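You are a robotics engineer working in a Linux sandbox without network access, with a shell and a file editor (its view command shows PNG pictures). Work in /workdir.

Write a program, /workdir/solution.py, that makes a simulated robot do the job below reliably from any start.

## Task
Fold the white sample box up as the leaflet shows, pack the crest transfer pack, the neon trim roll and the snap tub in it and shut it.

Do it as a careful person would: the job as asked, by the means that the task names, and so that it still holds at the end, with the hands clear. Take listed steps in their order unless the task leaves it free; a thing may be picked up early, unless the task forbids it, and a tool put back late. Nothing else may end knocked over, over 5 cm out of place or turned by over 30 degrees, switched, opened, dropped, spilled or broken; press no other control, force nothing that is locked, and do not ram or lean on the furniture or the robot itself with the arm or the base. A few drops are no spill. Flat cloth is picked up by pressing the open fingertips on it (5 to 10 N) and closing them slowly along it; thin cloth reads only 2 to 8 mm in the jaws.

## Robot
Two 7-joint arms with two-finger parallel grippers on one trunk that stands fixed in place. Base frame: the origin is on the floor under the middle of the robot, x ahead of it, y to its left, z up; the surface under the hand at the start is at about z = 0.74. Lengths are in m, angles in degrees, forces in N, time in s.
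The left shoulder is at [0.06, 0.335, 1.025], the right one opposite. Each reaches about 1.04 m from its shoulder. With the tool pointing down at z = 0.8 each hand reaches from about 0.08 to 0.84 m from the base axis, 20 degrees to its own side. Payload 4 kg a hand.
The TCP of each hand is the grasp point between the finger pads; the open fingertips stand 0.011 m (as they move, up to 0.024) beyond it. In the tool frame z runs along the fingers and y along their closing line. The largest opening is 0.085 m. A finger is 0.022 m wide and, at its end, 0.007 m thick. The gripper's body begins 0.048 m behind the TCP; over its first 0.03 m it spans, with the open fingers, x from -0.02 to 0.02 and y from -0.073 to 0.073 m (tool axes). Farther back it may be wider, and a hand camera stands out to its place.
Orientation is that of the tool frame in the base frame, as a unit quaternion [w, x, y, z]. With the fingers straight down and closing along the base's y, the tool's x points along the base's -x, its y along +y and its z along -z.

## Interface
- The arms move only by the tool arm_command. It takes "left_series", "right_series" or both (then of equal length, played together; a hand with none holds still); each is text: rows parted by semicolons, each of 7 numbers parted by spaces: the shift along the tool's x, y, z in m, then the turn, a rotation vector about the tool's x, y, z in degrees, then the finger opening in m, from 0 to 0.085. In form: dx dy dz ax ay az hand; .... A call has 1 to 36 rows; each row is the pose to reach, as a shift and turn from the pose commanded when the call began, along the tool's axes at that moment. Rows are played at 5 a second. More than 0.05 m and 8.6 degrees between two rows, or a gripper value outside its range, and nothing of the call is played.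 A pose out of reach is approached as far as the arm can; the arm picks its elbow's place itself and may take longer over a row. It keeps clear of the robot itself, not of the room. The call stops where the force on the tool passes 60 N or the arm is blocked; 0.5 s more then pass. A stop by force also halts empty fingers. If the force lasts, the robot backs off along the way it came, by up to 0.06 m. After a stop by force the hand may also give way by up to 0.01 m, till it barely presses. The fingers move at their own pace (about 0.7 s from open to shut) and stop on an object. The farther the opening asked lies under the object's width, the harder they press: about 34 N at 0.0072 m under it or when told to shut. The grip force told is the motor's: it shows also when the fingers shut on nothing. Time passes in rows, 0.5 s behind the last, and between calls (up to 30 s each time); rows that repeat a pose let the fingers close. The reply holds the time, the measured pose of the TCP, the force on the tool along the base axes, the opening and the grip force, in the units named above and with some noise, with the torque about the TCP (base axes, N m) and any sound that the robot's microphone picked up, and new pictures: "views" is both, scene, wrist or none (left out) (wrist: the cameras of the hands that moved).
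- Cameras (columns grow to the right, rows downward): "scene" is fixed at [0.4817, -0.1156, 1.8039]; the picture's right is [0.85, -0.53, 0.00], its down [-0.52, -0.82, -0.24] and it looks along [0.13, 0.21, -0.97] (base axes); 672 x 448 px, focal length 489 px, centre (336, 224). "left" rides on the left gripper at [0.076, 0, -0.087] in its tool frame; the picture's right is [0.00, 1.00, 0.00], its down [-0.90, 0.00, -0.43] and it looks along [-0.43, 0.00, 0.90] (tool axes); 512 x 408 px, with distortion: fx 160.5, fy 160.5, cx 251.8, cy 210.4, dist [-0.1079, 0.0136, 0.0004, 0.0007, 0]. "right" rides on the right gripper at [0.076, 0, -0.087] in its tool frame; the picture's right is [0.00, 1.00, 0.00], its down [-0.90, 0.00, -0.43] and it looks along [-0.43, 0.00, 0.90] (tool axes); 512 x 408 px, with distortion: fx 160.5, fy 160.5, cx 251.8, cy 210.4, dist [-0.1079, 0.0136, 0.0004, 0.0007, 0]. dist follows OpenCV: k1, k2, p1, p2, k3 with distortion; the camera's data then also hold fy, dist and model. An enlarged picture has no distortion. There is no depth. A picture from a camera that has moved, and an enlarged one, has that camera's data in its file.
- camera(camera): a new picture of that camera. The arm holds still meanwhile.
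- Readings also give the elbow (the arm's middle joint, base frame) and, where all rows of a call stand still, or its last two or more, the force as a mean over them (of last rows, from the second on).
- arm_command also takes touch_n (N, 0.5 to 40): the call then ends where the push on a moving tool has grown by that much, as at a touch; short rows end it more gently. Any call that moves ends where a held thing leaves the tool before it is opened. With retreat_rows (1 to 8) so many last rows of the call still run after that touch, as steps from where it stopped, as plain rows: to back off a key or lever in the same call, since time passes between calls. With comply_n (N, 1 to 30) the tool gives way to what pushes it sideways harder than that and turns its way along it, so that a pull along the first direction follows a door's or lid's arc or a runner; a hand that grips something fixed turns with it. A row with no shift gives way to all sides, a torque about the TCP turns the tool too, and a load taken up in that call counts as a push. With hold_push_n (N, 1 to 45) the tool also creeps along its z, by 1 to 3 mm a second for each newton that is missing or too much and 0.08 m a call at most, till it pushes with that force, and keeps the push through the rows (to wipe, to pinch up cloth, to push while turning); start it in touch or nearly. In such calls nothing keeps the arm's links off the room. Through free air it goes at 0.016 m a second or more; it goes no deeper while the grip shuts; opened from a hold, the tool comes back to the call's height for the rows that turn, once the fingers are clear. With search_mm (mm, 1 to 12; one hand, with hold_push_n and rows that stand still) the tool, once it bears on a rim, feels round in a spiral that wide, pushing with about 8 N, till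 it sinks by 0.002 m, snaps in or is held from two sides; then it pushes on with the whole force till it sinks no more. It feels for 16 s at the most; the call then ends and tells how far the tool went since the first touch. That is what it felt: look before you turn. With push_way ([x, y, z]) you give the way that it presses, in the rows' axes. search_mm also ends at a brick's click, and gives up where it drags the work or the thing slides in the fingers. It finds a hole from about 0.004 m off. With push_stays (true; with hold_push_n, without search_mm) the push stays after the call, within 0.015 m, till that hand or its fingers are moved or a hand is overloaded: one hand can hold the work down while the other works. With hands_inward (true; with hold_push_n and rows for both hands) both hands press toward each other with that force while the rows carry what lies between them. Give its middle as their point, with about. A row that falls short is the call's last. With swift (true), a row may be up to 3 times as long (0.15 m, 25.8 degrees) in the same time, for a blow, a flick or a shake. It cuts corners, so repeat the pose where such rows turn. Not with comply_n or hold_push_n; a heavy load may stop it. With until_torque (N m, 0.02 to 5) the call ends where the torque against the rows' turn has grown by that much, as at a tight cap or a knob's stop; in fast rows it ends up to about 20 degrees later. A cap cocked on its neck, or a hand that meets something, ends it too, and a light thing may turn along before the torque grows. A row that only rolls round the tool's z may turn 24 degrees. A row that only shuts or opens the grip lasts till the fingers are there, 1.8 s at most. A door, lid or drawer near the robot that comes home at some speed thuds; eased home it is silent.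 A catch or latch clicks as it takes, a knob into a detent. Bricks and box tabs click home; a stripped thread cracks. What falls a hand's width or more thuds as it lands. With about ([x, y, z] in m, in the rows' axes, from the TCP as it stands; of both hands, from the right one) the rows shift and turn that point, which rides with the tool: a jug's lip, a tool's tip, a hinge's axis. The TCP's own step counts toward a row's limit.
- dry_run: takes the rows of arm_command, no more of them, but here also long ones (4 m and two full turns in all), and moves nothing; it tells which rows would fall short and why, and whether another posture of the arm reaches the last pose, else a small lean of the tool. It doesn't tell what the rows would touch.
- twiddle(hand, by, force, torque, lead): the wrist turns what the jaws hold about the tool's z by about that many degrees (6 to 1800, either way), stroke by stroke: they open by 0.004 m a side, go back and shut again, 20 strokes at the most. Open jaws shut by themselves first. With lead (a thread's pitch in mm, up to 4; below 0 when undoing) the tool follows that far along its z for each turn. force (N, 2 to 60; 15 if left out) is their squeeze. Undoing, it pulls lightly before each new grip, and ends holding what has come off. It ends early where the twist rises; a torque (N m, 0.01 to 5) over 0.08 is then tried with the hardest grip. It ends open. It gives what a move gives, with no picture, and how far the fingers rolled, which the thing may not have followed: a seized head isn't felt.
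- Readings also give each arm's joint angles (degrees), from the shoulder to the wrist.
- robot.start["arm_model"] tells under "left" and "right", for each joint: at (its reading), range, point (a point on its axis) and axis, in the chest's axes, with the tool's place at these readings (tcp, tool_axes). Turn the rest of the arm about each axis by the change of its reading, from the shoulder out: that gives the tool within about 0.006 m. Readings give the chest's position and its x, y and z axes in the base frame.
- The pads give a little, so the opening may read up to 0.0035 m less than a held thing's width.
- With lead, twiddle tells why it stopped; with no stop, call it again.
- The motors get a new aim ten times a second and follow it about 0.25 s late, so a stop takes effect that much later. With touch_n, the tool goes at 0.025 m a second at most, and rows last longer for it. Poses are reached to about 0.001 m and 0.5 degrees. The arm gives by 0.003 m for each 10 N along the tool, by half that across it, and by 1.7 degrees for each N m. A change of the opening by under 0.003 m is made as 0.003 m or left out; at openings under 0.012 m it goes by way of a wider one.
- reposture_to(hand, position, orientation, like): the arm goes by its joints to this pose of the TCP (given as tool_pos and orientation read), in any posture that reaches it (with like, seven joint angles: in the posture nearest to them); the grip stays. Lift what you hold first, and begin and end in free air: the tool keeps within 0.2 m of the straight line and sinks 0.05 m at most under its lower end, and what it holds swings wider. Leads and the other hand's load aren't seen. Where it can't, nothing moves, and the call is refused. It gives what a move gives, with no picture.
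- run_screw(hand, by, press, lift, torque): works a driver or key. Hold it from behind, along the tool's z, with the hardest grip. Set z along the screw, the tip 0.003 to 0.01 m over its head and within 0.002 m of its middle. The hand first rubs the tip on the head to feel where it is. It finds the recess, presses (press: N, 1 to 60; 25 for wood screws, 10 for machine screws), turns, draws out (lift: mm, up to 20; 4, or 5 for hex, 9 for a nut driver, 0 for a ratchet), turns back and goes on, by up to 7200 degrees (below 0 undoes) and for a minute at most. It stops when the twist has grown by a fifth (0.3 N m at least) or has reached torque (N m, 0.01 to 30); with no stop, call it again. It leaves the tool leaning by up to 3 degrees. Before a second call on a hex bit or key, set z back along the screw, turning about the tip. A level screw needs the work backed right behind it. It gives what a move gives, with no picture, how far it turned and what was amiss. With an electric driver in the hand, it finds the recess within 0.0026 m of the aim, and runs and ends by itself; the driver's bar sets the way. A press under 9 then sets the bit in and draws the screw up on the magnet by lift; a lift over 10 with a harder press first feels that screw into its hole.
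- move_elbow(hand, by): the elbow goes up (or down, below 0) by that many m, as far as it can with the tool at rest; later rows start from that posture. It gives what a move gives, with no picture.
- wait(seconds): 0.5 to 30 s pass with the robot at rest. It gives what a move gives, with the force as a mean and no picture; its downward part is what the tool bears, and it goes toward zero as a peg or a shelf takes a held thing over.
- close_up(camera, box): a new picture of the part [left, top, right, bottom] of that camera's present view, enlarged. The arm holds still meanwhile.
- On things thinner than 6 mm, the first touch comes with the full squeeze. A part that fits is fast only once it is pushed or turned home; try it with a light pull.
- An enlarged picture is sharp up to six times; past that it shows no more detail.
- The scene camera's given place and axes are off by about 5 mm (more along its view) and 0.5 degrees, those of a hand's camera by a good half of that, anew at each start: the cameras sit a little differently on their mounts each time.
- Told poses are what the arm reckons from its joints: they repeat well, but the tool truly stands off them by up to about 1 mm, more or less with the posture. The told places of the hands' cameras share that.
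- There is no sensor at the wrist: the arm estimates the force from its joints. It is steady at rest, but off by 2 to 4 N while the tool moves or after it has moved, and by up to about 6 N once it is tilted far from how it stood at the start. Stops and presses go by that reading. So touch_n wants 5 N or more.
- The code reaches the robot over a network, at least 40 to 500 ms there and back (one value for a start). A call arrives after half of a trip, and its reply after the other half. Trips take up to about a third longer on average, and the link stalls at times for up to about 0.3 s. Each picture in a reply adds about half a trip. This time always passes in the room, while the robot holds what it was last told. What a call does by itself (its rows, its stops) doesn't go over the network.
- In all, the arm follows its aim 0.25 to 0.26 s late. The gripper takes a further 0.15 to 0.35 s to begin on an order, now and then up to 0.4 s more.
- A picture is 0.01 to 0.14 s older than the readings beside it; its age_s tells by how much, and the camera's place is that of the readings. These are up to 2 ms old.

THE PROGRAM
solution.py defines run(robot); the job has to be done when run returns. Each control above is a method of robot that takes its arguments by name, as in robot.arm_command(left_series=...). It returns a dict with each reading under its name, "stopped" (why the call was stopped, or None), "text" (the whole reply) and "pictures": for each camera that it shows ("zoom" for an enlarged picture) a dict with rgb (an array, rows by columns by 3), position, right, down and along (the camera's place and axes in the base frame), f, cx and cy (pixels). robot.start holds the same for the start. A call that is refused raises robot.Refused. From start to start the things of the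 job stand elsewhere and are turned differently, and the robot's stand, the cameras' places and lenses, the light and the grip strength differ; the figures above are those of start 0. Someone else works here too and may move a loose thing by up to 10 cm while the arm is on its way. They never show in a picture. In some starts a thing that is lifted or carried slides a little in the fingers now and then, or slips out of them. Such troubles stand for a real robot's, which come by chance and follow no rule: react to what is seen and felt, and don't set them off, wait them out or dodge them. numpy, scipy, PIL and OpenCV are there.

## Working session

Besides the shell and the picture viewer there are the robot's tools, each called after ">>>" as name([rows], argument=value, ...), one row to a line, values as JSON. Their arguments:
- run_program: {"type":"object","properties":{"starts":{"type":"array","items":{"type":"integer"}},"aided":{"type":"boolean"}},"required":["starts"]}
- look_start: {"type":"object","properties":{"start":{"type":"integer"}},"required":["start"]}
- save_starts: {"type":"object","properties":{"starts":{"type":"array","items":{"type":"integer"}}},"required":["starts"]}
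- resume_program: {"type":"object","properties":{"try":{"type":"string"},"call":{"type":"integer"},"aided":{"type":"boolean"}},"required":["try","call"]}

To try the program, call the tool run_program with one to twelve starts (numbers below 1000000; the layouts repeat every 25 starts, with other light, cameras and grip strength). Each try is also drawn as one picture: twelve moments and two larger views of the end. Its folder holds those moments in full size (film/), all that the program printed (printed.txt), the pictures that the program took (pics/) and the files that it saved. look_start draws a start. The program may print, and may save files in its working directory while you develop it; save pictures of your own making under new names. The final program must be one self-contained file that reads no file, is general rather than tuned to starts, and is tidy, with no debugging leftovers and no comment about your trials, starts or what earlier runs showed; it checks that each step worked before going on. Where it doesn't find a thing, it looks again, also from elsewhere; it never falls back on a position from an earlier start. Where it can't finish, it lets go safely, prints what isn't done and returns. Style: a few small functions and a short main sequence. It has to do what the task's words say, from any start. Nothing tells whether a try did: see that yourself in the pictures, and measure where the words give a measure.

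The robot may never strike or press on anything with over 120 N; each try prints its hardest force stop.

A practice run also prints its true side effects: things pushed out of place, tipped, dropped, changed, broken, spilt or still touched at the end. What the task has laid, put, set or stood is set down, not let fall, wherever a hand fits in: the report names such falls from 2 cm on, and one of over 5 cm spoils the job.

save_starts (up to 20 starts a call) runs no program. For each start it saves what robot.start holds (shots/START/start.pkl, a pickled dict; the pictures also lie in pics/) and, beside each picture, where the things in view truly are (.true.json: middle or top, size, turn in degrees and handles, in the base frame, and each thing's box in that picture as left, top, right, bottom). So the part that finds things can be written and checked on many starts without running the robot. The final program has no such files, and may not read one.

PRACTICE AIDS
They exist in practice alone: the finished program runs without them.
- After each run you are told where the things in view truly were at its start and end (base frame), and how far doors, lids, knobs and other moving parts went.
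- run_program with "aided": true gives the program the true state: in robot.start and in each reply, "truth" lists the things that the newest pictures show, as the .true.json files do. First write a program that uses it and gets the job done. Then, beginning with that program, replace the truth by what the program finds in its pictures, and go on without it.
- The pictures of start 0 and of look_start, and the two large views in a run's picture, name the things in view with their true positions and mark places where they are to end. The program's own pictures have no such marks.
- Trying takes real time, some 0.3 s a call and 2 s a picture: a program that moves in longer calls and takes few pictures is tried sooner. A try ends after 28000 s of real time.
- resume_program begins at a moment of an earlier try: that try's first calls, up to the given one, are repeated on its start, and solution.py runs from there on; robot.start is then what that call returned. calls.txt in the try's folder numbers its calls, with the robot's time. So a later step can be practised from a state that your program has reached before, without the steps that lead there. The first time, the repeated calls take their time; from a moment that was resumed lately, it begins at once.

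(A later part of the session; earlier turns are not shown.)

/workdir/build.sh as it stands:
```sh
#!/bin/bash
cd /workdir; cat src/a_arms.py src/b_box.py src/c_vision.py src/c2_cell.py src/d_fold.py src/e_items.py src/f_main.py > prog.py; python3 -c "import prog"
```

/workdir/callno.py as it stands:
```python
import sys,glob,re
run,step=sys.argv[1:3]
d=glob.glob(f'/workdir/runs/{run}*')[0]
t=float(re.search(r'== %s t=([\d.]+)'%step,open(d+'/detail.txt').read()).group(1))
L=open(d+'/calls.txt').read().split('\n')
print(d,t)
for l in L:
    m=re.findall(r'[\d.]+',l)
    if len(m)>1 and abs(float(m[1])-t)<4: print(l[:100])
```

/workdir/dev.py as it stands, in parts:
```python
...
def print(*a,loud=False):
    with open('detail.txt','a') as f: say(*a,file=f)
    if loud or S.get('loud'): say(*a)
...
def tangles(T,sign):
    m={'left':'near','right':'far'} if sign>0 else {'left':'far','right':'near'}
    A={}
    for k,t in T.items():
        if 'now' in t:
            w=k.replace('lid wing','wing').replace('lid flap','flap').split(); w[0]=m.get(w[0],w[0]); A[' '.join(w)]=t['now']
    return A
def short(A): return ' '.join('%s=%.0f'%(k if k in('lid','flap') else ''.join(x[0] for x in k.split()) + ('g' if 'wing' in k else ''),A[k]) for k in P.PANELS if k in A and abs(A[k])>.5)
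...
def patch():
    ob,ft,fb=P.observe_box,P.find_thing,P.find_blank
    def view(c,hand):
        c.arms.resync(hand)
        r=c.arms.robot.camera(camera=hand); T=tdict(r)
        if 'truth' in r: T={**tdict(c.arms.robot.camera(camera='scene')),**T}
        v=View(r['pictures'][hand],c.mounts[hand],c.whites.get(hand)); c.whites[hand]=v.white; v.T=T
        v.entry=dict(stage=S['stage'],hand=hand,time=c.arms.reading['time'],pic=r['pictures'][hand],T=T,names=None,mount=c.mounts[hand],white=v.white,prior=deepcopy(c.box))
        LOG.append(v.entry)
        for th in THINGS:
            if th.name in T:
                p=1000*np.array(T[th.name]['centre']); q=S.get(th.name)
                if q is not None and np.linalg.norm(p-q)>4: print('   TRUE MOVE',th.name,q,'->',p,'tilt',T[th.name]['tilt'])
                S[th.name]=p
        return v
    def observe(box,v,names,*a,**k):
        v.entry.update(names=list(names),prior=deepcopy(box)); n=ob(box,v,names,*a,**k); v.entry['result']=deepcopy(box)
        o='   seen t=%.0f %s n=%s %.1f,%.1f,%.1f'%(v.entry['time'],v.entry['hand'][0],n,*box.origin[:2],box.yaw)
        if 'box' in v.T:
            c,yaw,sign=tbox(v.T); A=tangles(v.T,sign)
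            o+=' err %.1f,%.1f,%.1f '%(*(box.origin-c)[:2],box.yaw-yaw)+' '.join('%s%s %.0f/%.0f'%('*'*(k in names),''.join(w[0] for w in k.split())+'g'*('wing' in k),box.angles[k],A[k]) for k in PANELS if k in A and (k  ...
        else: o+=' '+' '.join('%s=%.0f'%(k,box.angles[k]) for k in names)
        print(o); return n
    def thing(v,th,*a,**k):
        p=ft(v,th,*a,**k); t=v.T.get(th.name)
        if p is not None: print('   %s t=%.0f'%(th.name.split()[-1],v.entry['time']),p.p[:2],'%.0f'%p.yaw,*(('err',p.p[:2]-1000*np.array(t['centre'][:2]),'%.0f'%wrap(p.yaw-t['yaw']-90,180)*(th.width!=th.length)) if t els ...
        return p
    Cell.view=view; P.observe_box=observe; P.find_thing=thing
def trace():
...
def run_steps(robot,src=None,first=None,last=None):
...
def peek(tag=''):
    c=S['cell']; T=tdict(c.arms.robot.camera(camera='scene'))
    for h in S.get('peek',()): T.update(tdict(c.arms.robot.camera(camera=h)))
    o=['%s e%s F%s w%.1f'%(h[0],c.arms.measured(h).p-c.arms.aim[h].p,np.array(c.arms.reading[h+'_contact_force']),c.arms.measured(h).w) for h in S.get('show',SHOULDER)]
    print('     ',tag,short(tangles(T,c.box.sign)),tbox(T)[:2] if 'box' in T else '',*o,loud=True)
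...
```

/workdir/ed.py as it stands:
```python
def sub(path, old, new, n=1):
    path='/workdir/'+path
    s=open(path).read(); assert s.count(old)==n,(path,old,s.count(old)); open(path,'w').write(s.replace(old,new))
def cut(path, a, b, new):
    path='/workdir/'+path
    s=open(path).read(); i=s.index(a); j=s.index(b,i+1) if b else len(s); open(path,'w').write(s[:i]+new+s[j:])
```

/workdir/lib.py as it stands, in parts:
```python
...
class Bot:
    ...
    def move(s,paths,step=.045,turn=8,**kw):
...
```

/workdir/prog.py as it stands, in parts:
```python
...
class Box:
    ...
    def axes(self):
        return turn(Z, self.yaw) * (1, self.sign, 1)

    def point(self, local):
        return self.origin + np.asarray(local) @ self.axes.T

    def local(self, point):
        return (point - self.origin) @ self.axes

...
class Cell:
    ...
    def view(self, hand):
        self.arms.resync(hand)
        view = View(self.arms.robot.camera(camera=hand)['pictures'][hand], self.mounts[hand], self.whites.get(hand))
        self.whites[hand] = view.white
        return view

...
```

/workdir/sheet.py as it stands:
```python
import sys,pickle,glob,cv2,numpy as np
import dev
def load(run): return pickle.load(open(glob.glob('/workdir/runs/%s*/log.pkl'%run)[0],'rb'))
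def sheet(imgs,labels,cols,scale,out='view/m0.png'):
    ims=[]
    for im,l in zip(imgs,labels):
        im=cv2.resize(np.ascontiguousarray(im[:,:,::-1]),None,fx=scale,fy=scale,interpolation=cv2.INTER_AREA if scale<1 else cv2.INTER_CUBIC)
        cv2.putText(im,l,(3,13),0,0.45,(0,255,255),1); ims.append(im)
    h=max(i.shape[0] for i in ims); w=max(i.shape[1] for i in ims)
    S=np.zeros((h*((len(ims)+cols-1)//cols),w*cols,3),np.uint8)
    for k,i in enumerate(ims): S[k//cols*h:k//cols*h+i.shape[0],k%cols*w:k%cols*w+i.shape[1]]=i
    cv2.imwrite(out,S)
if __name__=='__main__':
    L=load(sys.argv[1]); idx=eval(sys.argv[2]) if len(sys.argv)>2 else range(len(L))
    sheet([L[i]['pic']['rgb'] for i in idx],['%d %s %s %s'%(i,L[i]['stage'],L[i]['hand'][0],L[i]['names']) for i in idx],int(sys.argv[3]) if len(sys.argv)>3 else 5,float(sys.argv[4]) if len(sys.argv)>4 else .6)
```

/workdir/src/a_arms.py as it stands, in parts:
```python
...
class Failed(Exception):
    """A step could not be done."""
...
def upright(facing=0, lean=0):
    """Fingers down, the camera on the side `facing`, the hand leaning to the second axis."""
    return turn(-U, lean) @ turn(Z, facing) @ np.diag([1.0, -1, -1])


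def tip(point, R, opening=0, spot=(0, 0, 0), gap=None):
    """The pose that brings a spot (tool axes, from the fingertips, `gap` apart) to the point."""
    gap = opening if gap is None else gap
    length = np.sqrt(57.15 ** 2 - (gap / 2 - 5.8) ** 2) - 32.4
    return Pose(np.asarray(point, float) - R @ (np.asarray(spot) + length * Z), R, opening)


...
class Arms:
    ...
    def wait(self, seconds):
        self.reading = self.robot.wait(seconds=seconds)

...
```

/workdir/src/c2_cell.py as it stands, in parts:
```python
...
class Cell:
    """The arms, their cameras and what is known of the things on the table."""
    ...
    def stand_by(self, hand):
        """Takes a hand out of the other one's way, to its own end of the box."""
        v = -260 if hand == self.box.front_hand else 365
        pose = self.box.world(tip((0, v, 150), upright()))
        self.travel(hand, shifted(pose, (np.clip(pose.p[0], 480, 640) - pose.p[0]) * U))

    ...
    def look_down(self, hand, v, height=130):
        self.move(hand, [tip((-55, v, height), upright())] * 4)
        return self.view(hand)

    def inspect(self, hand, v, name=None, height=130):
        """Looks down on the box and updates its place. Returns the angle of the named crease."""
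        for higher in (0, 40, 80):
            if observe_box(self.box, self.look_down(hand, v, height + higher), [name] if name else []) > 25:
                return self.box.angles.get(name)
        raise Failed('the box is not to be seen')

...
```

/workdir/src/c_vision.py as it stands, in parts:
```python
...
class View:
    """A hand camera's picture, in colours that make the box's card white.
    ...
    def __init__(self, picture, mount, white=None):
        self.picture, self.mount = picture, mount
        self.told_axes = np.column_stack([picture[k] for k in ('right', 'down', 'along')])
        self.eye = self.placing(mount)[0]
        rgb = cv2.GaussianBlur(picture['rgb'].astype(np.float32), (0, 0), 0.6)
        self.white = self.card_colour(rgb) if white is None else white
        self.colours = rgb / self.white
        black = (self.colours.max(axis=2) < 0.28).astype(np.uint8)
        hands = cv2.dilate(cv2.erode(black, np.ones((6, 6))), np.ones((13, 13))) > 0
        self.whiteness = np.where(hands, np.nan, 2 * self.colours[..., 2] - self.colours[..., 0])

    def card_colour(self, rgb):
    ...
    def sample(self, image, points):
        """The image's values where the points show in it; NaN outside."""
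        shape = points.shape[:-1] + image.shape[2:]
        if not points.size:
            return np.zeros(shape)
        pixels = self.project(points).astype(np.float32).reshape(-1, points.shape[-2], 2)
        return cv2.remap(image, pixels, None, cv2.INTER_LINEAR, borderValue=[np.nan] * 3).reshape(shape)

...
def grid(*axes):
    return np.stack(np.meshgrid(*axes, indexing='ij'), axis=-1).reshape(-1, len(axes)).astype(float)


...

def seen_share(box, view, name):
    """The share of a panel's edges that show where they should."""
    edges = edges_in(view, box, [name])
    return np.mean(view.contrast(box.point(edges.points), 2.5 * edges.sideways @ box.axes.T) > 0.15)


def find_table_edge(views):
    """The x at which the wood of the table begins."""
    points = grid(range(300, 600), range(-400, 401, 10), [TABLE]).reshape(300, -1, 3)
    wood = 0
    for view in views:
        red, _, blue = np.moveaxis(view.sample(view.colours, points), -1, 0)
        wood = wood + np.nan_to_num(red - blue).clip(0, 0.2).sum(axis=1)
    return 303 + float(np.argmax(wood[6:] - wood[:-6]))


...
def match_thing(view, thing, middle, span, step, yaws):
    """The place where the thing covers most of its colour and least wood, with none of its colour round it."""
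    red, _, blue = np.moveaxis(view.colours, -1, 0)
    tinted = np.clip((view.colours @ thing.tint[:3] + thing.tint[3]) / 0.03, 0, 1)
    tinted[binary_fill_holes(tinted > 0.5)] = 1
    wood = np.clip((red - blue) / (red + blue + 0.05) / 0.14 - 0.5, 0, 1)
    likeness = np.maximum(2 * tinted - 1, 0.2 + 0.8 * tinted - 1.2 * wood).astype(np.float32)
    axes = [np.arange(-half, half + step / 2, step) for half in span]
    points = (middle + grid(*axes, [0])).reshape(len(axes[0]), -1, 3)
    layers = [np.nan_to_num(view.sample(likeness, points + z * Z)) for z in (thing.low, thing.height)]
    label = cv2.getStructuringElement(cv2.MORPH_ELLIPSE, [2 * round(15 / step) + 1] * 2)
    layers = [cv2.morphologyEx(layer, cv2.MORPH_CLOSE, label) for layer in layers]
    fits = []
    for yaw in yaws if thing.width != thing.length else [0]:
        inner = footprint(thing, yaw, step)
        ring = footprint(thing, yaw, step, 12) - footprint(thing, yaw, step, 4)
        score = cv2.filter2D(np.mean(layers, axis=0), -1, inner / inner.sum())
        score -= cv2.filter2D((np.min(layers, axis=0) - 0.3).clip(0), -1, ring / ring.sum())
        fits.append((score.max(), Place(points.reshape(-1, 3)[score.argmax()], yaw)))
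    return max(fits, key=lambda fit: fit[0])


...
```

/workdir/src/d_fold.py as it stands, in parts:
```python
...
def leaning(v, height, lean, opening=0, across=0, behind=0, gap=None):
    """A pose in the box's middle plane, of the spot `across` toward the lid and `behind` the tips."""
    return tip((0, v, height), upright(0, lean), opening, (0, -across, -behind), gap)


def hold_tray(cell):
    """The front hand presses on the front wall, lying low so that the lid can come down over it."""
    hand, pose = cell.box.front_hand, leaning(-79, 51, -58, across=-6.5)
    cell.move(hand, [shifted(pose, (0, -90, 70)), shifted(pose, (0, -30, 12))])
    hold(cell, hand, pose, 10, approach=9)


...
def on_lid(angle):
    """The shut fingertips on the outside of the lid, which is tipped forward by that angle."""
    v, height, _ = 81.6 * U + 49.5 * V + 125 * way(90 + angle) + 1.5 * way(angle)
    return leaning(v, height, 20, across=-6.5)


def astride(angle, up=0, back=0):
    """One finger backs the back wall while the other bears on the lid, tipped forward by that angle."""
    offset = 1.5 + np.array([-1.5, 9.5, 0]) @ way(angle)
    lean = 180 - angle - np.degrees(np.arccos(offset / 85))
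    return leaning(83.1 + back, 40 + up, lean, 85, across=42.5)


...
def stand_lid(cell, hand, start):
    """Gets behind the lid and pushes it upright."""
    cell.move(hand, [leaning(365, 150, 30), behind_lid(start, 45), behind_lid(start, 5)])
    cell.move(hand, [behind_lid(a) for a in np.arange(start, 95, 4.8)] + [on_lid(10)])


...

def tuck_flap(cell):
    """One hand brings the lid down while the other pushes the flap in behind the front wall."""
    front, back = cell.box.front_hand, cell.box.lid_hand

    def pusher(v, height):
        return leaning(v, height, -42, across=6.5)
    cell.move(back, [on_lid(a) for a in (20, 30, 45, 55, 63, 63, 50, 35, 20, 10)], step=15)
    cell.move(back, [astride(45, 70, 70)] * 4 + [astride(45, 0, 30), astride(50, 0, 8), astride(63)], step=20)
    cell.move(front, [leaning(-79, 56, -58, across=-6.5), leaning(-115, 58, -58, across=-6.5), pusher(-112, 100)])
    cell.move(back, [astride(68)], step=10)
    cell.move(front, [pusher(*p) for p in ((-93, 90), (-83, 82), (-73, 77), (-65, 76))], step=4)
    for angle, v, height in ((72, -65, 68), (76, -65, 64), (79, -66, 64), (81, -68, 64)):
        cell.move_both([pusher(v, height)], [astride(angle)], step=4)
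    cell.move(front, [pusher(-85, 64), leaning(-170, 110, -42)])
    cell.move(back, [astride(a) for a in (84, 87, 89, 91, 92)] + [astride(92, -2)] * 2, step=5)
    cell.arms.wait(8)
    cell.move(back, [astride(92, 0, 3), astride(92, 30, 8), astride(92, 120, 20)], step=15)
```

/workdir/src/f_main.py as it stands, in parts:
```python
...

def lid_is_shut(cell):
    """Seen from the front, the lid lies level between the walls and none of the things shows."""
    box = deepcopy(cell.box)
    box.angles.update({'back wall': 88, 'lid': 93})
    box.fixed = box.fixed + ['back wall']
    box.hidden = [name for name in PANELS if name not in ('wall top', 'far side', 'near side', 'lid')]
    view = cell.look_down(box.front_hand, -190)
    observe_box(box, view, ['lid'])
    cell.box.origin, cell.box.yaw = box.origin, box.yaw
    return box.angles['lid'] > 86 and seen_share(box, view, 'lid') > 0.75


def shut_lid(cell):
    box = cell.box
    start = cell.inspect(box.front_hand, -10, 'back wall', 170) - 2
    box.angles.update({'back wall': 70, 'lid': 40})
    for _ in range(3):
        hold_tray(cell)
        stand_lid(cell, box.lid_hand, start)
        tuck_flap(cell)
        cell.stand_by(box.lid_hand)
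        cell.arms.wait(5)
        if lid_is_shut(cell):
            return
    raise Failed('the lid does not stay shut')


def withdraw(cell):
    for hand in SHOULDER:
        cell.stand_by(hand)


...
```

```bash
cd /workdir && python3 sheet.py 064 "range(15)" 5 0.7; cat runs/064_start8/detail.txt
```

```text
      ajar fw=89 wt=90 iw=89 bw=87 lid=86 flap=91 fs=89 fwg=91 ns=89 nwg=92  l e[-0.4 -1.  -1. ] F[ 0.1  0.9 -0.3] w0.0 r e[-0.1 -0.2  0. ] F[-1.8  0.  -1.7] w0.0
      nearly fw=89 wt=90 iw=89 bw=87 lid=90 flap=89 fs=89 fwg=91 ns=89 nwg=92  l e[ 0.2 -0.9 -0.4] F[-1.   1.2  0.5] w0.0 r e[ 0.3  0.2 -0.4] F[ 0.3  0.5 -0.6] w0.0
   RESYNC t=714 left [-0.9 -1.6 -0.7] 0.1
      shut fw=89 wt=90 iw=89 bw=88 lid=95 flap=85 fs=90 fwg=91 ns=90 nwg=92  l e[ 0.3  0.  -0.2] F[-1.   0.2 -0.6] w0.0 r e[ 0.3 -0.5 -0.6] F[-0.7  0.6 -1.7] w0.0
```

View /workdir/view/m0.png

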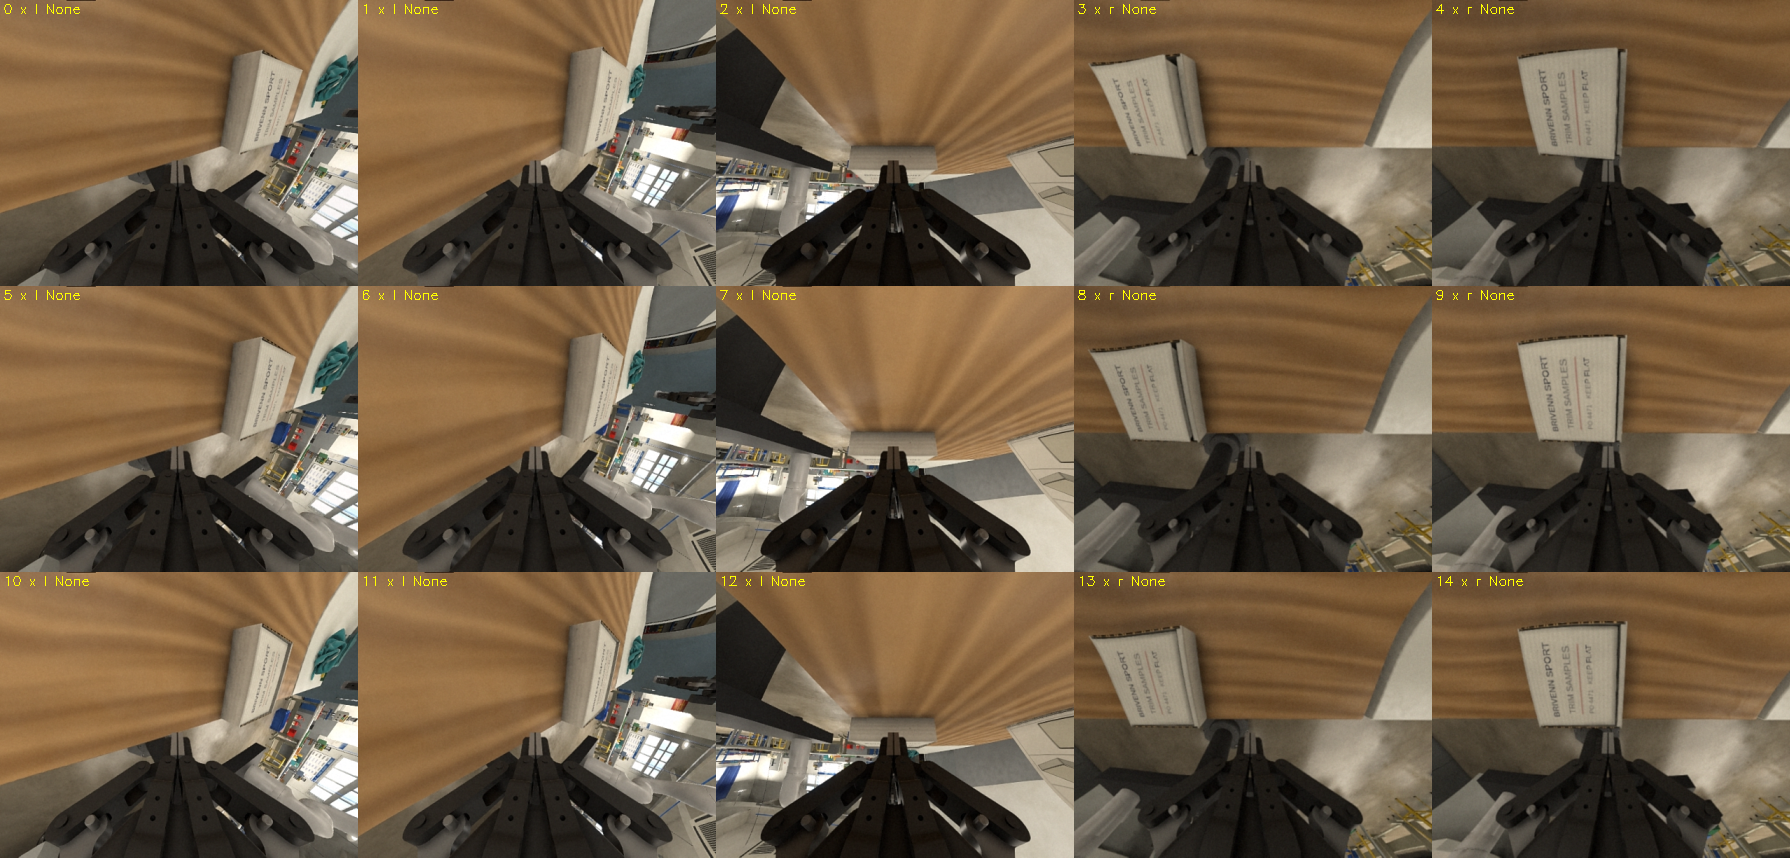

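```bash
cd /workdir && python3 - <<'EOF'
from ed import *
cut('src/c_vision.py','def seen_share','def find_table_edge','''def front_outline(box, view):
    """The v at which the white ends in front, taken at the height of the walls; NaN if it does not."""
    along = np.arange(-200, 30, 0.5)
    points = grid(range(-60, 61, 10), along, [51]).reshape(-1, len(along), 3)
    contrast = view.contrast(box.point(points), -3 * V @ box.axes.T).mean(axis=0)
    return along[contrast.argmax()] if contrast.max() > 0.1 else np.nan


''')
EOF
./build.sh; python3 - <<'EOF'
from sheet import *
from prog import *
import pickle,dev
box=pickle.load(open('/workdir/runs/047_start8/state_shut_lid.pkl','rb')).box
L=load('064')
for i,e in enumerate(L):
    v=View(e['pic'],e['mount'],e['white'])
    along = np.arange(-200, 30, 0.5)
    points = grid(range(-60, 61, 10), along, [51]).reshape(-1, len(along), 3)
    c = v.contrast(box.point(points), -3 * V @ box.axes.T).mean(axis=0)
    print(i,box.local(v.eye),front_outline(box,v),'%.2f'%c.max(), '%.2f'%c[abs(along-along[c.argmax()])>20].max())
EOF
```

```text
0 [ 18.9 281.5 151.5] -153.5 0.21 0.11
1 [ 19.1 274.2 114.3] 25.5 0.12 0.07
2 [ -0.1 296.8  81.8] nan 0.02 0.00
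3 [  24.2 -190.9  244.1] -106.5 0.55 0.28
4 [ 23.8 -60.5 244.3] -72.5 0.69 0.29
5 [ 19.2 281.6 151.7] -100.0 0.23 0.11
6 [ 19.  274.1 113.8] -117.0 0.12 0.07
7 [ -0.  296.6  81.8] nan 0.01 0.01
8 [  24.3 -190.9  243.8] -106.5 0.50 0.42
9 [ 23.2 -61.  244.2] -86.5 0.84 0.29
10 [ 18.5 281.4 151.4] -51.5 0.34 0.18
11 [ 19.7 274.9 115.1] -42.0 0.22 0.09
12 [  0.3 298.1  81.9] nan 0.03 0.01
13 [  24.4 -191.5  244.1] -107.5 0.50 0.28
14 [ 23.6 -60.7 244.4] -86.5 0.90 0.27
```

```bash
cd /workdir && python3 - <<'EOF'
from ed import *
cut('src/c_vision.py','def front_outline','def find_table_edge','''def front_outline(box, view):
    """The v at which the table comes into view in front of the box, taken at the height of its walls."""
    along = np.arange(0, -250, -0.5)
    points = grid(range(-40, 71, 10), along, [51]).reshape(-1, len(along), 3)
    wood = np.nan_to_num(view.sample(view.wood, box.point(points))).mean(axis=0) > 0.5
    return along[wood.argmax()] if wood.any() else np.nan


''')
sub('src/c_vision.py','''        self.whiteness = np.where(hands, np.nan, 2 * self.colours[..., 2] - self.colours[..., 0])
''','''        red, _, blue = np.moveaxis(self.colours, -1, 0)
        self.whiteness = np.where(hands, np.nan, 2 * blue - red)
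        self.wood = np.clip((red - blue) / (red + blue + 0.05) / 0.14 - 0.5, 0, 1)
''')
sub('src/c_vision.py','''    red, _, blue = np.moveaxis(view.colours, -1, 0)
    tinted''','''    tinted''')
sub('src/c_vision.py','''    wood = np.clip((red - blue) / (red + blue + 0.05) / 0.14 - 0.5, 0, 1)
    likeness = np.maximum(2 * tinted - 1, 0.2 + 0.8 * tinted - 1.2 * wood)''','''    likeness = np.maximum(2 * tinted - 1, 0.2 + 0.8 * tinted - 1.2 * view.wood)''')
EOF
./build.sh; python3 - <<'EOF'
from sheet import *
from prog import *
import pickle,dev
box=pickle.load(open('/workdir/runs/047_start8/state_shut_lid.pkl','rb')).box
L=load('064')
for i in (0,4,5,9,10,14):
    e=L[i]
    v=View(e['pic'],e['mount'],e['white'])
    along = np.arange(0, -150, -4)
    points = grid(range(-40, 71, 10), along, [51]).reshape(-1, len(along), 3)
    print(i,box.local(v.eye),front_outline(box,v),(10*np.nan_to_num(v.sample(v.wood, box.point(points))).mean(axis=0)).astype(int))
EOF
```

```text
0 [ 18.9 281.5 151.5] -165.0 [0 0 0 0 0 0 0 0 0 0 0 0 0 0 0 0 0 0 0 0 0 0 0 0 0 0 0 0 0 0 0 0 0 0 0 0 0 0]
4 [ 23.8 -60.5 244.3] -86.5 [ 0  0  0  0  0  0  0  0  0  0  0  0  0  0  0  0  0  0  0  0  0  0  9 10 10 10 10 10 10 10 10 10 10 10 10 10 10 10]
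5 [ 19.2 281.6 151.7] -108.5 [0 0 0 0 0 0 0 0 0 0 0 0 0 0 0 0 0 0 0 0 0 0 0 0 0 0 2 4 5 6 6 6 6 6 6 6 6 6]
9 [ 23.2 -61.  244.2] -87.5 [ 0  0  0  0  0  0  0  0  0  0  0  0  0  0  0  0  0  0  0  0  0  0  9 10 10 10 10 10 10 10 10 10 10 10 10 10 10 10]
10 [ 18.5 281.4 151.4] -94.0 [0 0 0 0 0 0 0 0 0 0 0 0 0 0 0 0 0 0 0 0 0 0 2 4 5 6 6 6 6 6 6 6 6 6 6 6 6 6]
14 [ 23.6 -60.7 244.4] -87.5 [ 0  0  0  0  0  0  0  0  0  0  0  0  0  0  0  0  0  0  0  0  0  0  8 10 10 10 10 10 10 10 10 10 10 10 10 10 10 10]
```

```bash
cd /workdir && python3 - <<'EOF'
from ed import *
sub('src/c_vision.py',".mean(axis=0) > 0.5\n    return along",".mean(axis=0) > 0.3\n    return along")
cut('src/f_main.py','def lid_is_shut','def withdraw','''def lid_is_shut(cell):
    """Seen from behind, a lid that stands ajar hides more of the table than the front wall does."""
    box = cell.box
    above = cell.look_down(box.front_hand, -80, 170)
    cell.stand_by(box.front_hand)
    cell.move(box.lid_hand, [tip((-55, 240, 110), upright(0, 25))] * 4)
    return abs(front_outline(box, above) - front_outline(box, cell.view(box.lid_hand))) < 15


def shut_lid(cell):
    box = cell.box
    start = cell.inspect(box.front_hand, -10, 'back wall', 170) - 2
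    for _ in range(3):
        hold_tray(cell)
        stand_lid(cell, box.lid_hand, start)
        tuck_flap(cell)
        cell.arms.wait(5)
        if lid_is_shut(cell):
            return
        box.angles.update({'back wall': 75, 'lid': 60})
        cell.inspect(box.front_hand, -130, height=170)
    raise Failed('the lid does not stay shut')


''')
sub('src/d_fold.py','''    cell.move(back, [astride(a) for a in (84, 87, 89, 91, 92)] + [astride(92, -2)] * 2, step=5)
    cell.arms.wait(8)
    cell.move(back, [astride(92, 0, 3), astride(92, 30, 8), astride(92, 120, 20)], step=15)''','''    cell.move(back, [astride(a) for a in (84, 86, 88, 90, 90)], step=5)
    cell.arms.wait(8)
    cell.move(back, [astride(90, 0, 3), astride(90, 30, 8), astride(90, 120, 40)], step=15)''')
EOF
./build.sh
python3 - <<'EOF'
from ed import *
sub('dev.py',"    Cell.view=view;","""    fo=P.front_outline
    def outline(box,v):
        r=fo(box,v); print('   outline',r,short(tangles(v.T,box.sign))); return r
    P.front_outline=outline
    Cell.view=view;""")
EOF
cat > solution.py <<'EOF'
import sys; sys.path.insert(0,'/workdir')
from dev import *
def run(robot):
    patch(); trace(); S['loud']=True
    good=P.tuck_flap
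    def bad(cell):
        front, back = cell.box.front_hand, cell.box.lid_hand
        cell.move(back, [on_lid(a) for a in (20, 30, 45, 55, 63, 63, 50, 35, 20, 10)], step=15)
        cell.move(back, [astride(45, 70, 70)] * 4 + [astride(45, 0, 30), astride(50, 0, 8), astride(63)], step=20)
        cell.move(front, [leaning(-79, 56, -58, across=-6.5), leaning(-115, 58, -58, across=-6.5), leaning(-170, 110, -42)])
        cell.move(back, [astride(a) for a in (68,72,76,80,84, 86, 88, 90, 90)], step=5); peek('pressed')
        cell.arms.wait(8)
        cell.move(back, [astride(90, 0, 3), astride(90, 30, 8), astride(90, 120, 40)], step=15)
        P.tuck_flap=good
    P.tuck_flap=bad
    run_steps(robot,'047_start8','shut_lid')
EOF
python3 callno.py 047_start8 shut_lid
```

```text
/workdir/runs/047_start8 596.7
289 596.7 s arm_command
290 599.1 s arm_command
291 599.1 s camera
292 599.2 s camera
```

>>> resume_program(try="runs/047_start8", call=289, aided=true)

```text
start 8: the program ran to its end; ended at 665 s after 32 calls; force stops 1, the hardest at 66 N; side effects: sample box front is still touched; sample box lid is still touched; picture: runs/065_start8/film.png
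truly, at the start (base frame, m): white sample box middle [0.666, 0.034, 0.741], turned 8.0 degrees; crest transfer pack middle [0.814, 0.363, 0.751], turned -126.0 degrees; white sample box inside top [0.666, 0.036, 0.743], turned 8.0 degrees; neon trim roll middle [0.779, -0.227, 0.752], turned 66.0 degrees; snap tub middle [0.548, -0.215, 0.755], turned 140.0 degrees; white sample box left front ear middle [0.571, -0.087, 0.741], turned to -0.0 degrees (shut 90.0, open 0.0); white sample box inner wall middle [0.688, -0.124, 0.741], turned to 0.0 degrees (shut 90.0, open 0.0); white sample box wall top middle [0.684, -0.098, 0.741], turned to -0.0 degrees (shut 90.0, open 0.0); white sample box left lid wing middle [0.538, 0.228, 0.741], turned to 0.0 degrees (shut 90.0, open 0.0); white sample box front wall middle [0.68, -0.071, 0.741], turned to -0.0 degrees (shut 90.0, open 0.0); white sample box left side middle [0.556, 0.019, 0.741], turned to 0.0 degrees (shut 90.0, open 0.0); white sample box left back ear middle [0.542, 0.123, 0.741], turned to 0.0 degrees (shut 90.0, open 0.0); white sample box lid middle [0.638, 0.239, 0.741], turned to 0.0 degrees (shut 90.0, open 0.0); white sample box lid flap middle [0.625, 0.334, 0.741], turned to 0.0 degrees (shut 90.0, open 0.0); white sample box back wall middle [0.652, 0.139, 0.741], turned to -0.0 degrees (shut 90.0, open 0.0); white sample box right front ear middle [0.79, -0.057, 0.741], turned to -0.0 degrees (shut 90.0, open 0.0)
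truly, at the end (base frame, m): white sample box middle [0.562, -0.072, 0.745], turned -3.0 degrees; crest transfer pack middle [0.524, -0.072, 0.757], turned 178.0 degrees; neon trim roll middle [0.596, -0.099, 0.758], turned -35.0 degrees; snap tub middle [0.601, -0.039, 0.763], turned 45.0 degrees; white sample box wall top middle [0.558, -0.152, 0.79], turned to 89.4 degrees (shut 90.0, open 0.0); white sample box lid flap middle [0.561, -0.087, 0.917], turned to 39.8 degrees (shut 90.0, open 0.0); white sample box front wall middle [0.558, -0.154, 0.766], turned to 90.5 degrees (shut 90.0, open 0.0); white sample box inner wall middle [0.558, -0.147, 0.766], turned to 89.7 degrees (shut 90.0, open 0.0); white sample box lid middle [0.564, -0.02, 0.853], turned to 59.9 degrees (shut 90.0, open 0.0); white sample box right lid wing middle [0.645, -0.041, 0.844], turned to 90.1 degrees (shut 90.0, open 0.0); white sample box left lid wing middle [0.482, -0.033, 0.844], turned to 90.9 degrees (shut 90.0, open 0.0); white sample box left side middle [0.475, -0.069, 0.769], turned to 89.2 degrees (shut 90.0, open 0.0); white sample box right side middle [0.649, -0.077, 0.769], turned to 89.2 degrees (shut 90.0, open 0.0); white sample box back wall middle [0.566, 0.018, 0.771], turned to 65.9 degrees (shut 90.0, open 0.0); white sample box right back ear middle [0.625, -0.001, 0.772], turned to 97.2 degrees (shut 90.0, open 0.0); white sample box left back ear middle [0.505, 0.004, 0.772], turned to 97.6 degrees (shut 90.0, open 0.0)
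truly, parts that move: white sample box left front ear turns from 90 (shut) to 0 (open) degrees: -0 at the start, -30.2 to 154.3 on the way, 89.6 at the end; white sample box inner wall turns from 90 (shut) to 0 (open) degrees: 0 at the start, -1.2 to 109.5 on the way, 89.7 at the end; white sample box wall top turns from 90 (shut) to 0 (open) degrees: -0 at the start, -0 to 96.1 on the way, 89.4 at the end; white sample box left lid wing turns from 90 (shut) to 0 (open) degrees: 0 at the start, 0 to 156.1 on the way, 90.9 at the end; white sample box front wall turns from 90 (shut) to 0 (open) degrees: -0 at the start, -0 to 91 on the way, 90.5 at the end; white sample box left side turns from 90 (shut) to 0 (open) degrees: 0 at the start, -0.1 to 147.3 on the way, 89.2 at the end; white sample box left back ear turns from 90 (shut) to 0 (open) degrees: 0 at the start, -30.2 to 151.1 on the way, 97.6 at the end; white sample box lid turns from 90 (shut) to 0 (open) degrees: 0 at the start, 0 to 86 on the way, 59.9 at the end
== shut_lid t=596.7
   seen t=599 r n=106 553.7,-54.5,-0.1 err 0.7,-0.5,-0.1 *bw 37/37
      pressed wt=90 iw=89 bw=90 lid=86 flap=36 fs=89 fbe=90 fwg=92 ns=89 nbe=90 nwg=92 (array([552., -59., 741.]), 0.0) l e[ 1.4 -0.8  3.2] F[0.3 0.8 4.7] w85.0 r e[-0.1  1.  -0.6] F[-2.2  4.1 -1.8] w0.0
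   TRUE MOVE crest transfer pack [516. -55. 754.] -> [515. -59. 754.] tilt 0
   TRUE MOVE neon trim roll [588. -79. 755.] -> [588. -84. 755.] tilt 0
   TRUE MOVE snap tub [591. -19. 758.] -> [590. -24. 758.] tilt 0
   outline -13.5 fw=89 wt=90 iw=89 bw=60 lid=59 flap=40 fbe=88 fwg=92 nfe=90 nbe=88 nwg=92
   outline nan fw=89 wt=90 iw=89 bw=52 lid=52 flap=40 fbe=88 fwg=92 ns=89 nbe=88 nwg=92
   seen t=651 r n=59 553.3,-66.4,-0.3 err 1.3,-7.4,-0.3 bw 74/52 l 59/52 f 59/40
   t=665.2 ['tuck_flap'] stopped in row 10 (left hand): the force on the tool passed its limit  
FAILED t=665 ['shut_lid:1186', 'tuck_flap:892', 'move:537'] Failed('the left hand was stopped: stopped in row 10 (left hand): the force on the tool passed its limit at 66 N (the readings are from after the stop); the commanded pose is now the measured one')
```

```bash
cd /workdir && python3 - <<'EOF'
from ed import *
sub('src/f_main.py','''        box.angles.update({'back wall': 75, 'lid': 60})
        cell.inspect(box.front_hand, -130, height=170)
''','''        cell.stand_by(box.lid_hand)
        box.angles.update({'back wall': 52, 'lid': 52})
        cell.inspect(box.front_hand, -30, height=170)
''')
EOF
./build.sh
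```

```text
(no output)
```

>>> resume_program(try="runs/047_start8", call=289, aided=true)

```text
start 8: the program ran to its end; ended at 671 s after 33 calls; force stops 1, the hardest at 74 N; side effects: sample box lid is still touched; sample box roll is still touched; picture: runs/066_start8/film.png
truly, at the start (base frame, m): white sample box middle [0.666, 0.034, 0.741], turned 8.0 degrees; crest transfer pack middle [0.814, 0.363, 0.751], turned -126.0 degrees; white sample box inside top [0.666, 0.036, 0.743], turned 8.0 degrees; neon trim roll middle [0.779, -0.227, 0.752], turned 66.0 degrees; snap tub middle [0.548, -0.215, 0.755], turned 140.0 degrees; white sample box left front ear middle [0.571, -0.087, 0.741], turned to -0.0 degrees (shut 90.0, open 0.0); white sample box inner wall middle [0.688, -0.124, 0.741], turned to 0.0 degrees (shut 90.0, open 0.0); white sample box wall top middle [0.684, -0.098, 0.741], turned to -0.0 degrees (shut 90.0, open 0.0); white sample box left lid wing middle [0.538, 0.228, 0.741], turned to 0.0 degrees (shut 90.0, open 0.0); white sample box front wall middle [0.68, -0.071, 0.741], turned to -0.0 degrees (shut 90.0, open 0.0); white sample box left side middle [0.556, 0.019, 0.741], turned to 0.0 degrees (shut 90.0, open 0.0); white sample box left back ear middle [0.542, 0.123, 0.741], turned to 0.0 degrees (shut 90.0, open 0.0); white sample box lid middle [0.638, 0.239, 0.741], turned to 0.0 degrees (shut 90.0, open 0.0); white sample box lid flap middle [0.625, 0.334, 0.741], turned to 0.0 degrees (shut 90.0, open 0.0); white sample box back wall middle [0.652, 0.139, 0.741], turned to -0.0 degrees (shut 90.0, open 0.0); white sample box right front ear middle [0.79, -0.057, 0.741], turned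 to -0.0 degrees (shut 90.0, open 0.0)
truly, at the end (base frame, m): white sample box middle [0.564, -0.076, 0.742], turned -5.0 degrees; crest transfer pack middle [0.527, -0.072, 0.754], turned 175.0 degrees; white sample box inside top [0.564, -0.074, 0.743], turned -5.0 degrees; neon trim roll middle [0.597, -0.103, 0.756], turned -38.0 degrees; snap tub middle [0.605, -0.043, 0.758], turned 42.0 degrees; white sample box wall top middle [0.557, -0.153, 0.79], turned to 89.7 degrees (shut 90.0, open 0.0); white sample box lid flap middle [0.563, -0.083, 0.915], turned to 39.8 degrees (shut 90.0, open 0.0); white sample box front wall middle [0.556, -0.157, 0.766], turned to 90.2 degrees (shut 90.0, open 0.0); white sample box inner wall middle [0.557, -0.15, 0.766], turned to 89.4 degrees (shut 90.0, open 0.0); white sample box lid middle [0.569, -0.02, 0.848], turned to 59.6 degrees (shut 90.0, open 0.0); white sample box left lid wing middle [0.486, -0.029, 0.84], turned to 90.9 degrees (shut 90.0, open 0.0); white sample box right lid wing middle [0.649, -0.044, 0.84], turned to 90.1 degrees (shut 90.0, open 0.0); white sample box left side middle [0.478, -0.067, 0.766], turned to 89.2 degrees (shut 90.0, open 0.0); white sample box right side middle [0.651, -0.084, 0.766], turned to 89.2 degrees (shut 90.0, open 0.0); white sample box back wall middle [0.573, 0.015, 0.764], turned to 66.1 degrees (shut 90.0, open 0.0); white sample box left back ear middle [0.511, 0.004, 0.766], turned to 98.5 degrees (shut 90.0, open 0.0)
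truly, parts that move: white sample box left front ear turns from 90 (shut) to 0 (open) degrees: -0 at the start, -0 to 89.6 on the way, 89.6 at the end; white sample box inner wall turns from 90 (shut) to 0 (open) degrees: 0 at the start, 0 to 89.4 on the way, 89.4 at the end; white sample box wall top turns from 90 (shut) to 0 (open) degrees: -0 at the start, -0 to 89.9 on the way, 89.7 at the end; white sample box left lid wing turns from 90 (shut) to 0 (open) degrees: 0 at the start, 0 to 92.4 on the way, 90.9 at the end; white sample box front wall turns from 90 (shut) to 0 (open) degrees: -0 at the start, -0 to 90.4 on the way, 90.2 at the end; white sample box left side turns from 90 (shut) to 0 (open) degrees: 0 at the start, 0 to 89.2 on the way, 89.2 at the end; white sample box left back ear turns from 90 (shut) to 0 (open) degrees: 0 at the start, 0 to 98.5 on the way, 98.5 at the end; white sample box lid turns from 90 (shut) to 0 (open) degrees: 0 at the start, 0 to 86.1 on the way, 59.6 at the end
== shut_lid t=596.7
   seen t=599 r n=110 553.6,-54.5,-0.1 err 0.6,-0.5,-0.1 *bw 37/37
      pressed wt=90 iw=89 bw=90 lid=86 flap=37 fs=89 fbe=90 fwg=92 ns=89 nbe=90 nwg=92 (array([553., -56., 741.]), 0.0) l e[ 1.  -0.7  3. ] F[-0.6  0.9  4.5] w85.0 r e[-0.1  0.4 -0.8] F[-2.   3.4 -1.5] w0.0
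   outline -9.5 fw=89 wt=90 iw=89 bw=61 lid=58 flap=40 fbe=88 fwg=92 nfe=90 nbe=88 nwg=92
   outline nan fw=89 wt=90 iw=89 bw=52 lid=52 flap=40 fbe=88 fwg=92 ns=89 nbe=88 nwg=92
   seen t=657 r n=73 553.4,-56.5,-0.4 err 0.4,-0.5,-0.4 f 53/40
   t=671.4 ['tuck_flap'] stopped in row 11 (left hand): the force on the tool passed its limit  
FAILED t=671 ['shut_lid:1186', 'tuck_flap:892', 'move:537'] Failed('the left hand was stopped: stopped in row 11 (left hand): the force on the tool passed its limit at 74 N (the readings are from after the stop); the commanded pose is now the measured one')
```

```bash
cd /workdir && sed -n 892p prog.py && python3 - <<'EOF'
from ed import *
sub('src/d_fold.py','''    cell.move(back, [astride(45, 70, 70)] * 4 + [astride(45, 0, 30), astride(50, 0, 8), astride(63)], step=20)
''','''    cell.move(back, [astride(45, 70, 70)] * 4 + [astride(45, -14, 50), astride(45, -14, 28)], step=20)
    cell.move(back, [astride(47, -12, 17), astride(50, -8, 8), astride(63)], step=6)
''')
EOF
./build.sh
```

```text
    cell.move(back, [on_lid(a) for a in (20, 30, 45, 55, 63, 63, 50, 35, 20, 10)], step=15)
```

>>> resume_program(try="runs/047_start8", call=289, aided=true)

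```text
start 8: the program ran to its end; ended at 669 s after 33 calls; force stops 1, the hardest at 74 N; side effects: sample box lid is still touched; sample box roll is still touched; picture: runs/067_start8/film.png
truly, at the start (base frame, m): white sample box middle [0.666, 0.034, 0.741], turned 8.0 degrees; crest transfer pack middle [0.814, 0.363, 0.751], turned -126.0 degrees; white sample box inside top [0.666, 0.036, 0.743], turned 8.0 degrees; neon trim roll middle [0.779, -0.227, 0.752], turned 66.0 degrees; snap tub middle [0.548, -0.215, 0.755], turned 140.0 degrees; white sample box left front ear middle [0.571, -0.087, 0.741], turned to -0.0 degrees (shut 90.0, open 0.0); white sample box inner wall middle [0.688, -0.124, 0.741], turned to 0.0 degrees (shut 90.0, open 0.0); white sample box wall top middle [0.684, -0.098, 0.741], turned to -0.0 degrees (shut 90.0, open 0.0); white sample box left lid wing middle [0.538, 0.228, 0.741], turned to 0.0 degrees (shut 90.0, open 0.0); white sample box front wall middle [0.68, -0.071, 0.741], turned to -0.0 degrees (shut 90.0, open 0.0); white sample box left side middle [0.556, 0.019, 0.741], turned to 0.0 degrees (shut 90.0, open 0.0); white sample box left back ear middle [0.542, 0.123, 0.741], turned to 0.0 degrees (shut 90.0, open 0.0); white sample box lid middle [0.638, 0.239, 0.741], turned to 0.0 degrees (shut 90.0, open 0.0); white sample box lid flap middle [0.625, 0.334, 0.741], turned to 0.0 degrees (shut 90.0, open 0.0); white sample box back wall middle [0.652, 0.139, 0.741], turned to -0.0 degrees (shut 90.0, open 0.0); white sample box right front ear middle [0.79, -0.057, 0.741], turned to -0.0 degrees (shut 90.0, open 0.0)
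truly, at the end (base frame, m): white sample box middle [0.566, -0.076, 0.742], turned -6.0 degrees; crest transfer pack middle [0.529, -0.073, 0.754], turned 174.0 degrees; white sample box inside top [0.566, -0.075, 0.743], turned -6.0 degrees; neon trim roll middle [0.597, -0.102, 0.756], turned -38.0 degrees; snap tub middle [0.607, -0.045, 0.759], turned 42.0 degrees; white sample box wall top middle [0.558, -0.154, 0.79], turned to 89.7 degrees (shut 90.0, open 0.0); white sample box lid flap middle [0.565, -0.084, 0.915], turned to 39.8 degrees (shut 90.0, open 0.0); white sample box front wall middle [0.557, -0.158, 0.766], turned to 89.6 degrees (shut 90.0, open 0.0); white sample box inner wall middle [0.558, -0.151, 0.766], turned to 89.4 degrees (shut 90.0, open 0.0); white sample box lid middle [0.572, -0.02, 0.848], turned to 59.9 degrees (shut 90.0, open 0.0); white sample box left lid wing middle [0.489, -0.028, 0.84], turned to 90.9 degrees (shut 90.0, open 0.0); white sample box right lid wing middle [0.651, -0.045, 0.84], turned to 90.1 degrees (shut 90.0, open 0.0); white sample box right side middle [0.652, -0.085, 0.766], turned to 89.2 degrees (shut 90.0, open 0.0); white sample box left side middle [0.479, -0.067, 0.766], turned to 89.2 degrees (shut 90.0, open 0.0); white sample box back wall middle [0.575, 0.015, 0.764], turned to 65.6 degrees (shut 90.0, open 0.0); white sample box left back ear middle [0.514, 0.004, 0.767], turned to 98.7 degrees (shut 90.0, open 0.0)
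truly, parts that move: white sample box left front ear turns from 90 (shut) to 0 (open) degrees: -0 at the start, -0 to 89.6 on the way, 89.6 at the end; white sample box inner wall turns from 90 (shut) to 0 (open) degrees: 0 at the start, 0 to 89.4 on the way, 89.4 at the end; white sample box wall top turns from 90 (shut) to 0 (open) degrees: -0 at the start, -0 to 89.9 on the way, 89.7 at the end; white sample box left lid wing turns from 90 (shut) to 0 (open) degrees: 0 at the start, 0 to 92.4 on the way, 90.9 at the end; white sample box front wall turns from 90 (shut) to 0 (open) degrees: -0 at the start, -0 to 90.1 on the way, 89.6 at the end; white sample box left side turns from 90 (shut) to 0 (open) degrees: 0 at the start, 0 to 89.2 on the way, 89.2 at the end; white sample box left back ear turns from 90 (shut) to 0 (open) degrees: 0 at the start, 0 to 98.7 on the way, 98.7 at the end; white sample box lid turns from 90 (shut) to 0 (open) degrees: 0 at the start, 0 to 86.3 on the way, 59.9 at the end
== shut_lid t=596.7
   seen t=599 r n=110 553.6,-54.5,-0.1 err 0.6,-0.5,-0.1 *bw 37/37
      pressed wt=90 iw=89 bw=90 lid=86 flap=35 fs=89 fbe=90 fwg=92 ns=89 nbe=90 nwg=92 (array([554., -58., 741.]), 0.0) l e[ 0.7 -1.3  2.5] F[-1.1  0.3  5.7] w85.0 r e[0.1 0.  0.2] F[-0.1  3.6 -0.6] w0.0
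   TRUE MOVE crest transfer pack [516. -55. 754.] -> [517. -59. 754.] tilt 0
   outline -10.5 fw=89 wt=90 iw=89 bw=60 lid=58 flap=40 fbe=88 fwg=92 nfe=90 nbe=88 nwg=92
   outline nan fw=89 wt=90 iw=89 bw=52 lid=52 flap=40 fbe=88 fwg=92 ns=89 nbe=88 nwg=92
   seen t=654 r n=69 554.3,-58.0,-0.2 err 0.3,0.0,-0.2 l 57/52 f 49/40
   t=668.6 ['tuck_flap'] stopped in row 11 (left hand): the force on the tool passed its limit  
FAILED t=669 ['shut_lid:1187', 'tuck_flap:892', 'move:537'] Failed('the left hand was stopped: stopped in row 11 (left hand): the force on the tool passed its limit at 74 N (the readings are from after the stop); the commanded pose is now the measured one')
```

```bash
cd /workdir && python3 - <<'EOF'
from ed import *
sub('src/d_fold.py','''    cell.move(back, [on_lid(a) for a in (20, 30, 45, 55, 63, 63, 50, 35, 20, 10)], step=15)
''','')
sub('src/d_fold.py','''def tuck_flap(cell):''','''def crease_lid(cell):
    """Stands the back wall up and bends the lid forward on it."""
    box = cell.box
    start = cell.inspect(box.front_hand, -10, 'back wall', 170) - 2
    hold_tray(cell)
    stand_lid(cell, box.lid_hand, start)
    cell.move(box.lid_hand, [on_lid(a) for a in (20, 30, 45, 55, 63, 63, 50, 35, 20, 10)], step=15)


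def tuck_flap(cell):''')
cut('src/f_main.py','def shut_lid','def withdraw','''def shut_lid(cell):
    box = cell.box
    crease_lid(cell)
    for _ in range(3):
        tuck_flap(cell)
        cell.arms.wait(5)
        if lid_is_shut(cell):
            return
        cell.stand_by(box.lid_hand)
        box.angles.update({'back wall': 52, 'lid': 52})
        cell.inspect(box.front_hand, -30, height=170)
        hold_tray(cell)
    raise Failed('the lid does not stay shut')


''')
EOF
./build.sh; sed -i '/on_lid(a) for a in (20/d' solution.py
```

```text
(no output)
```

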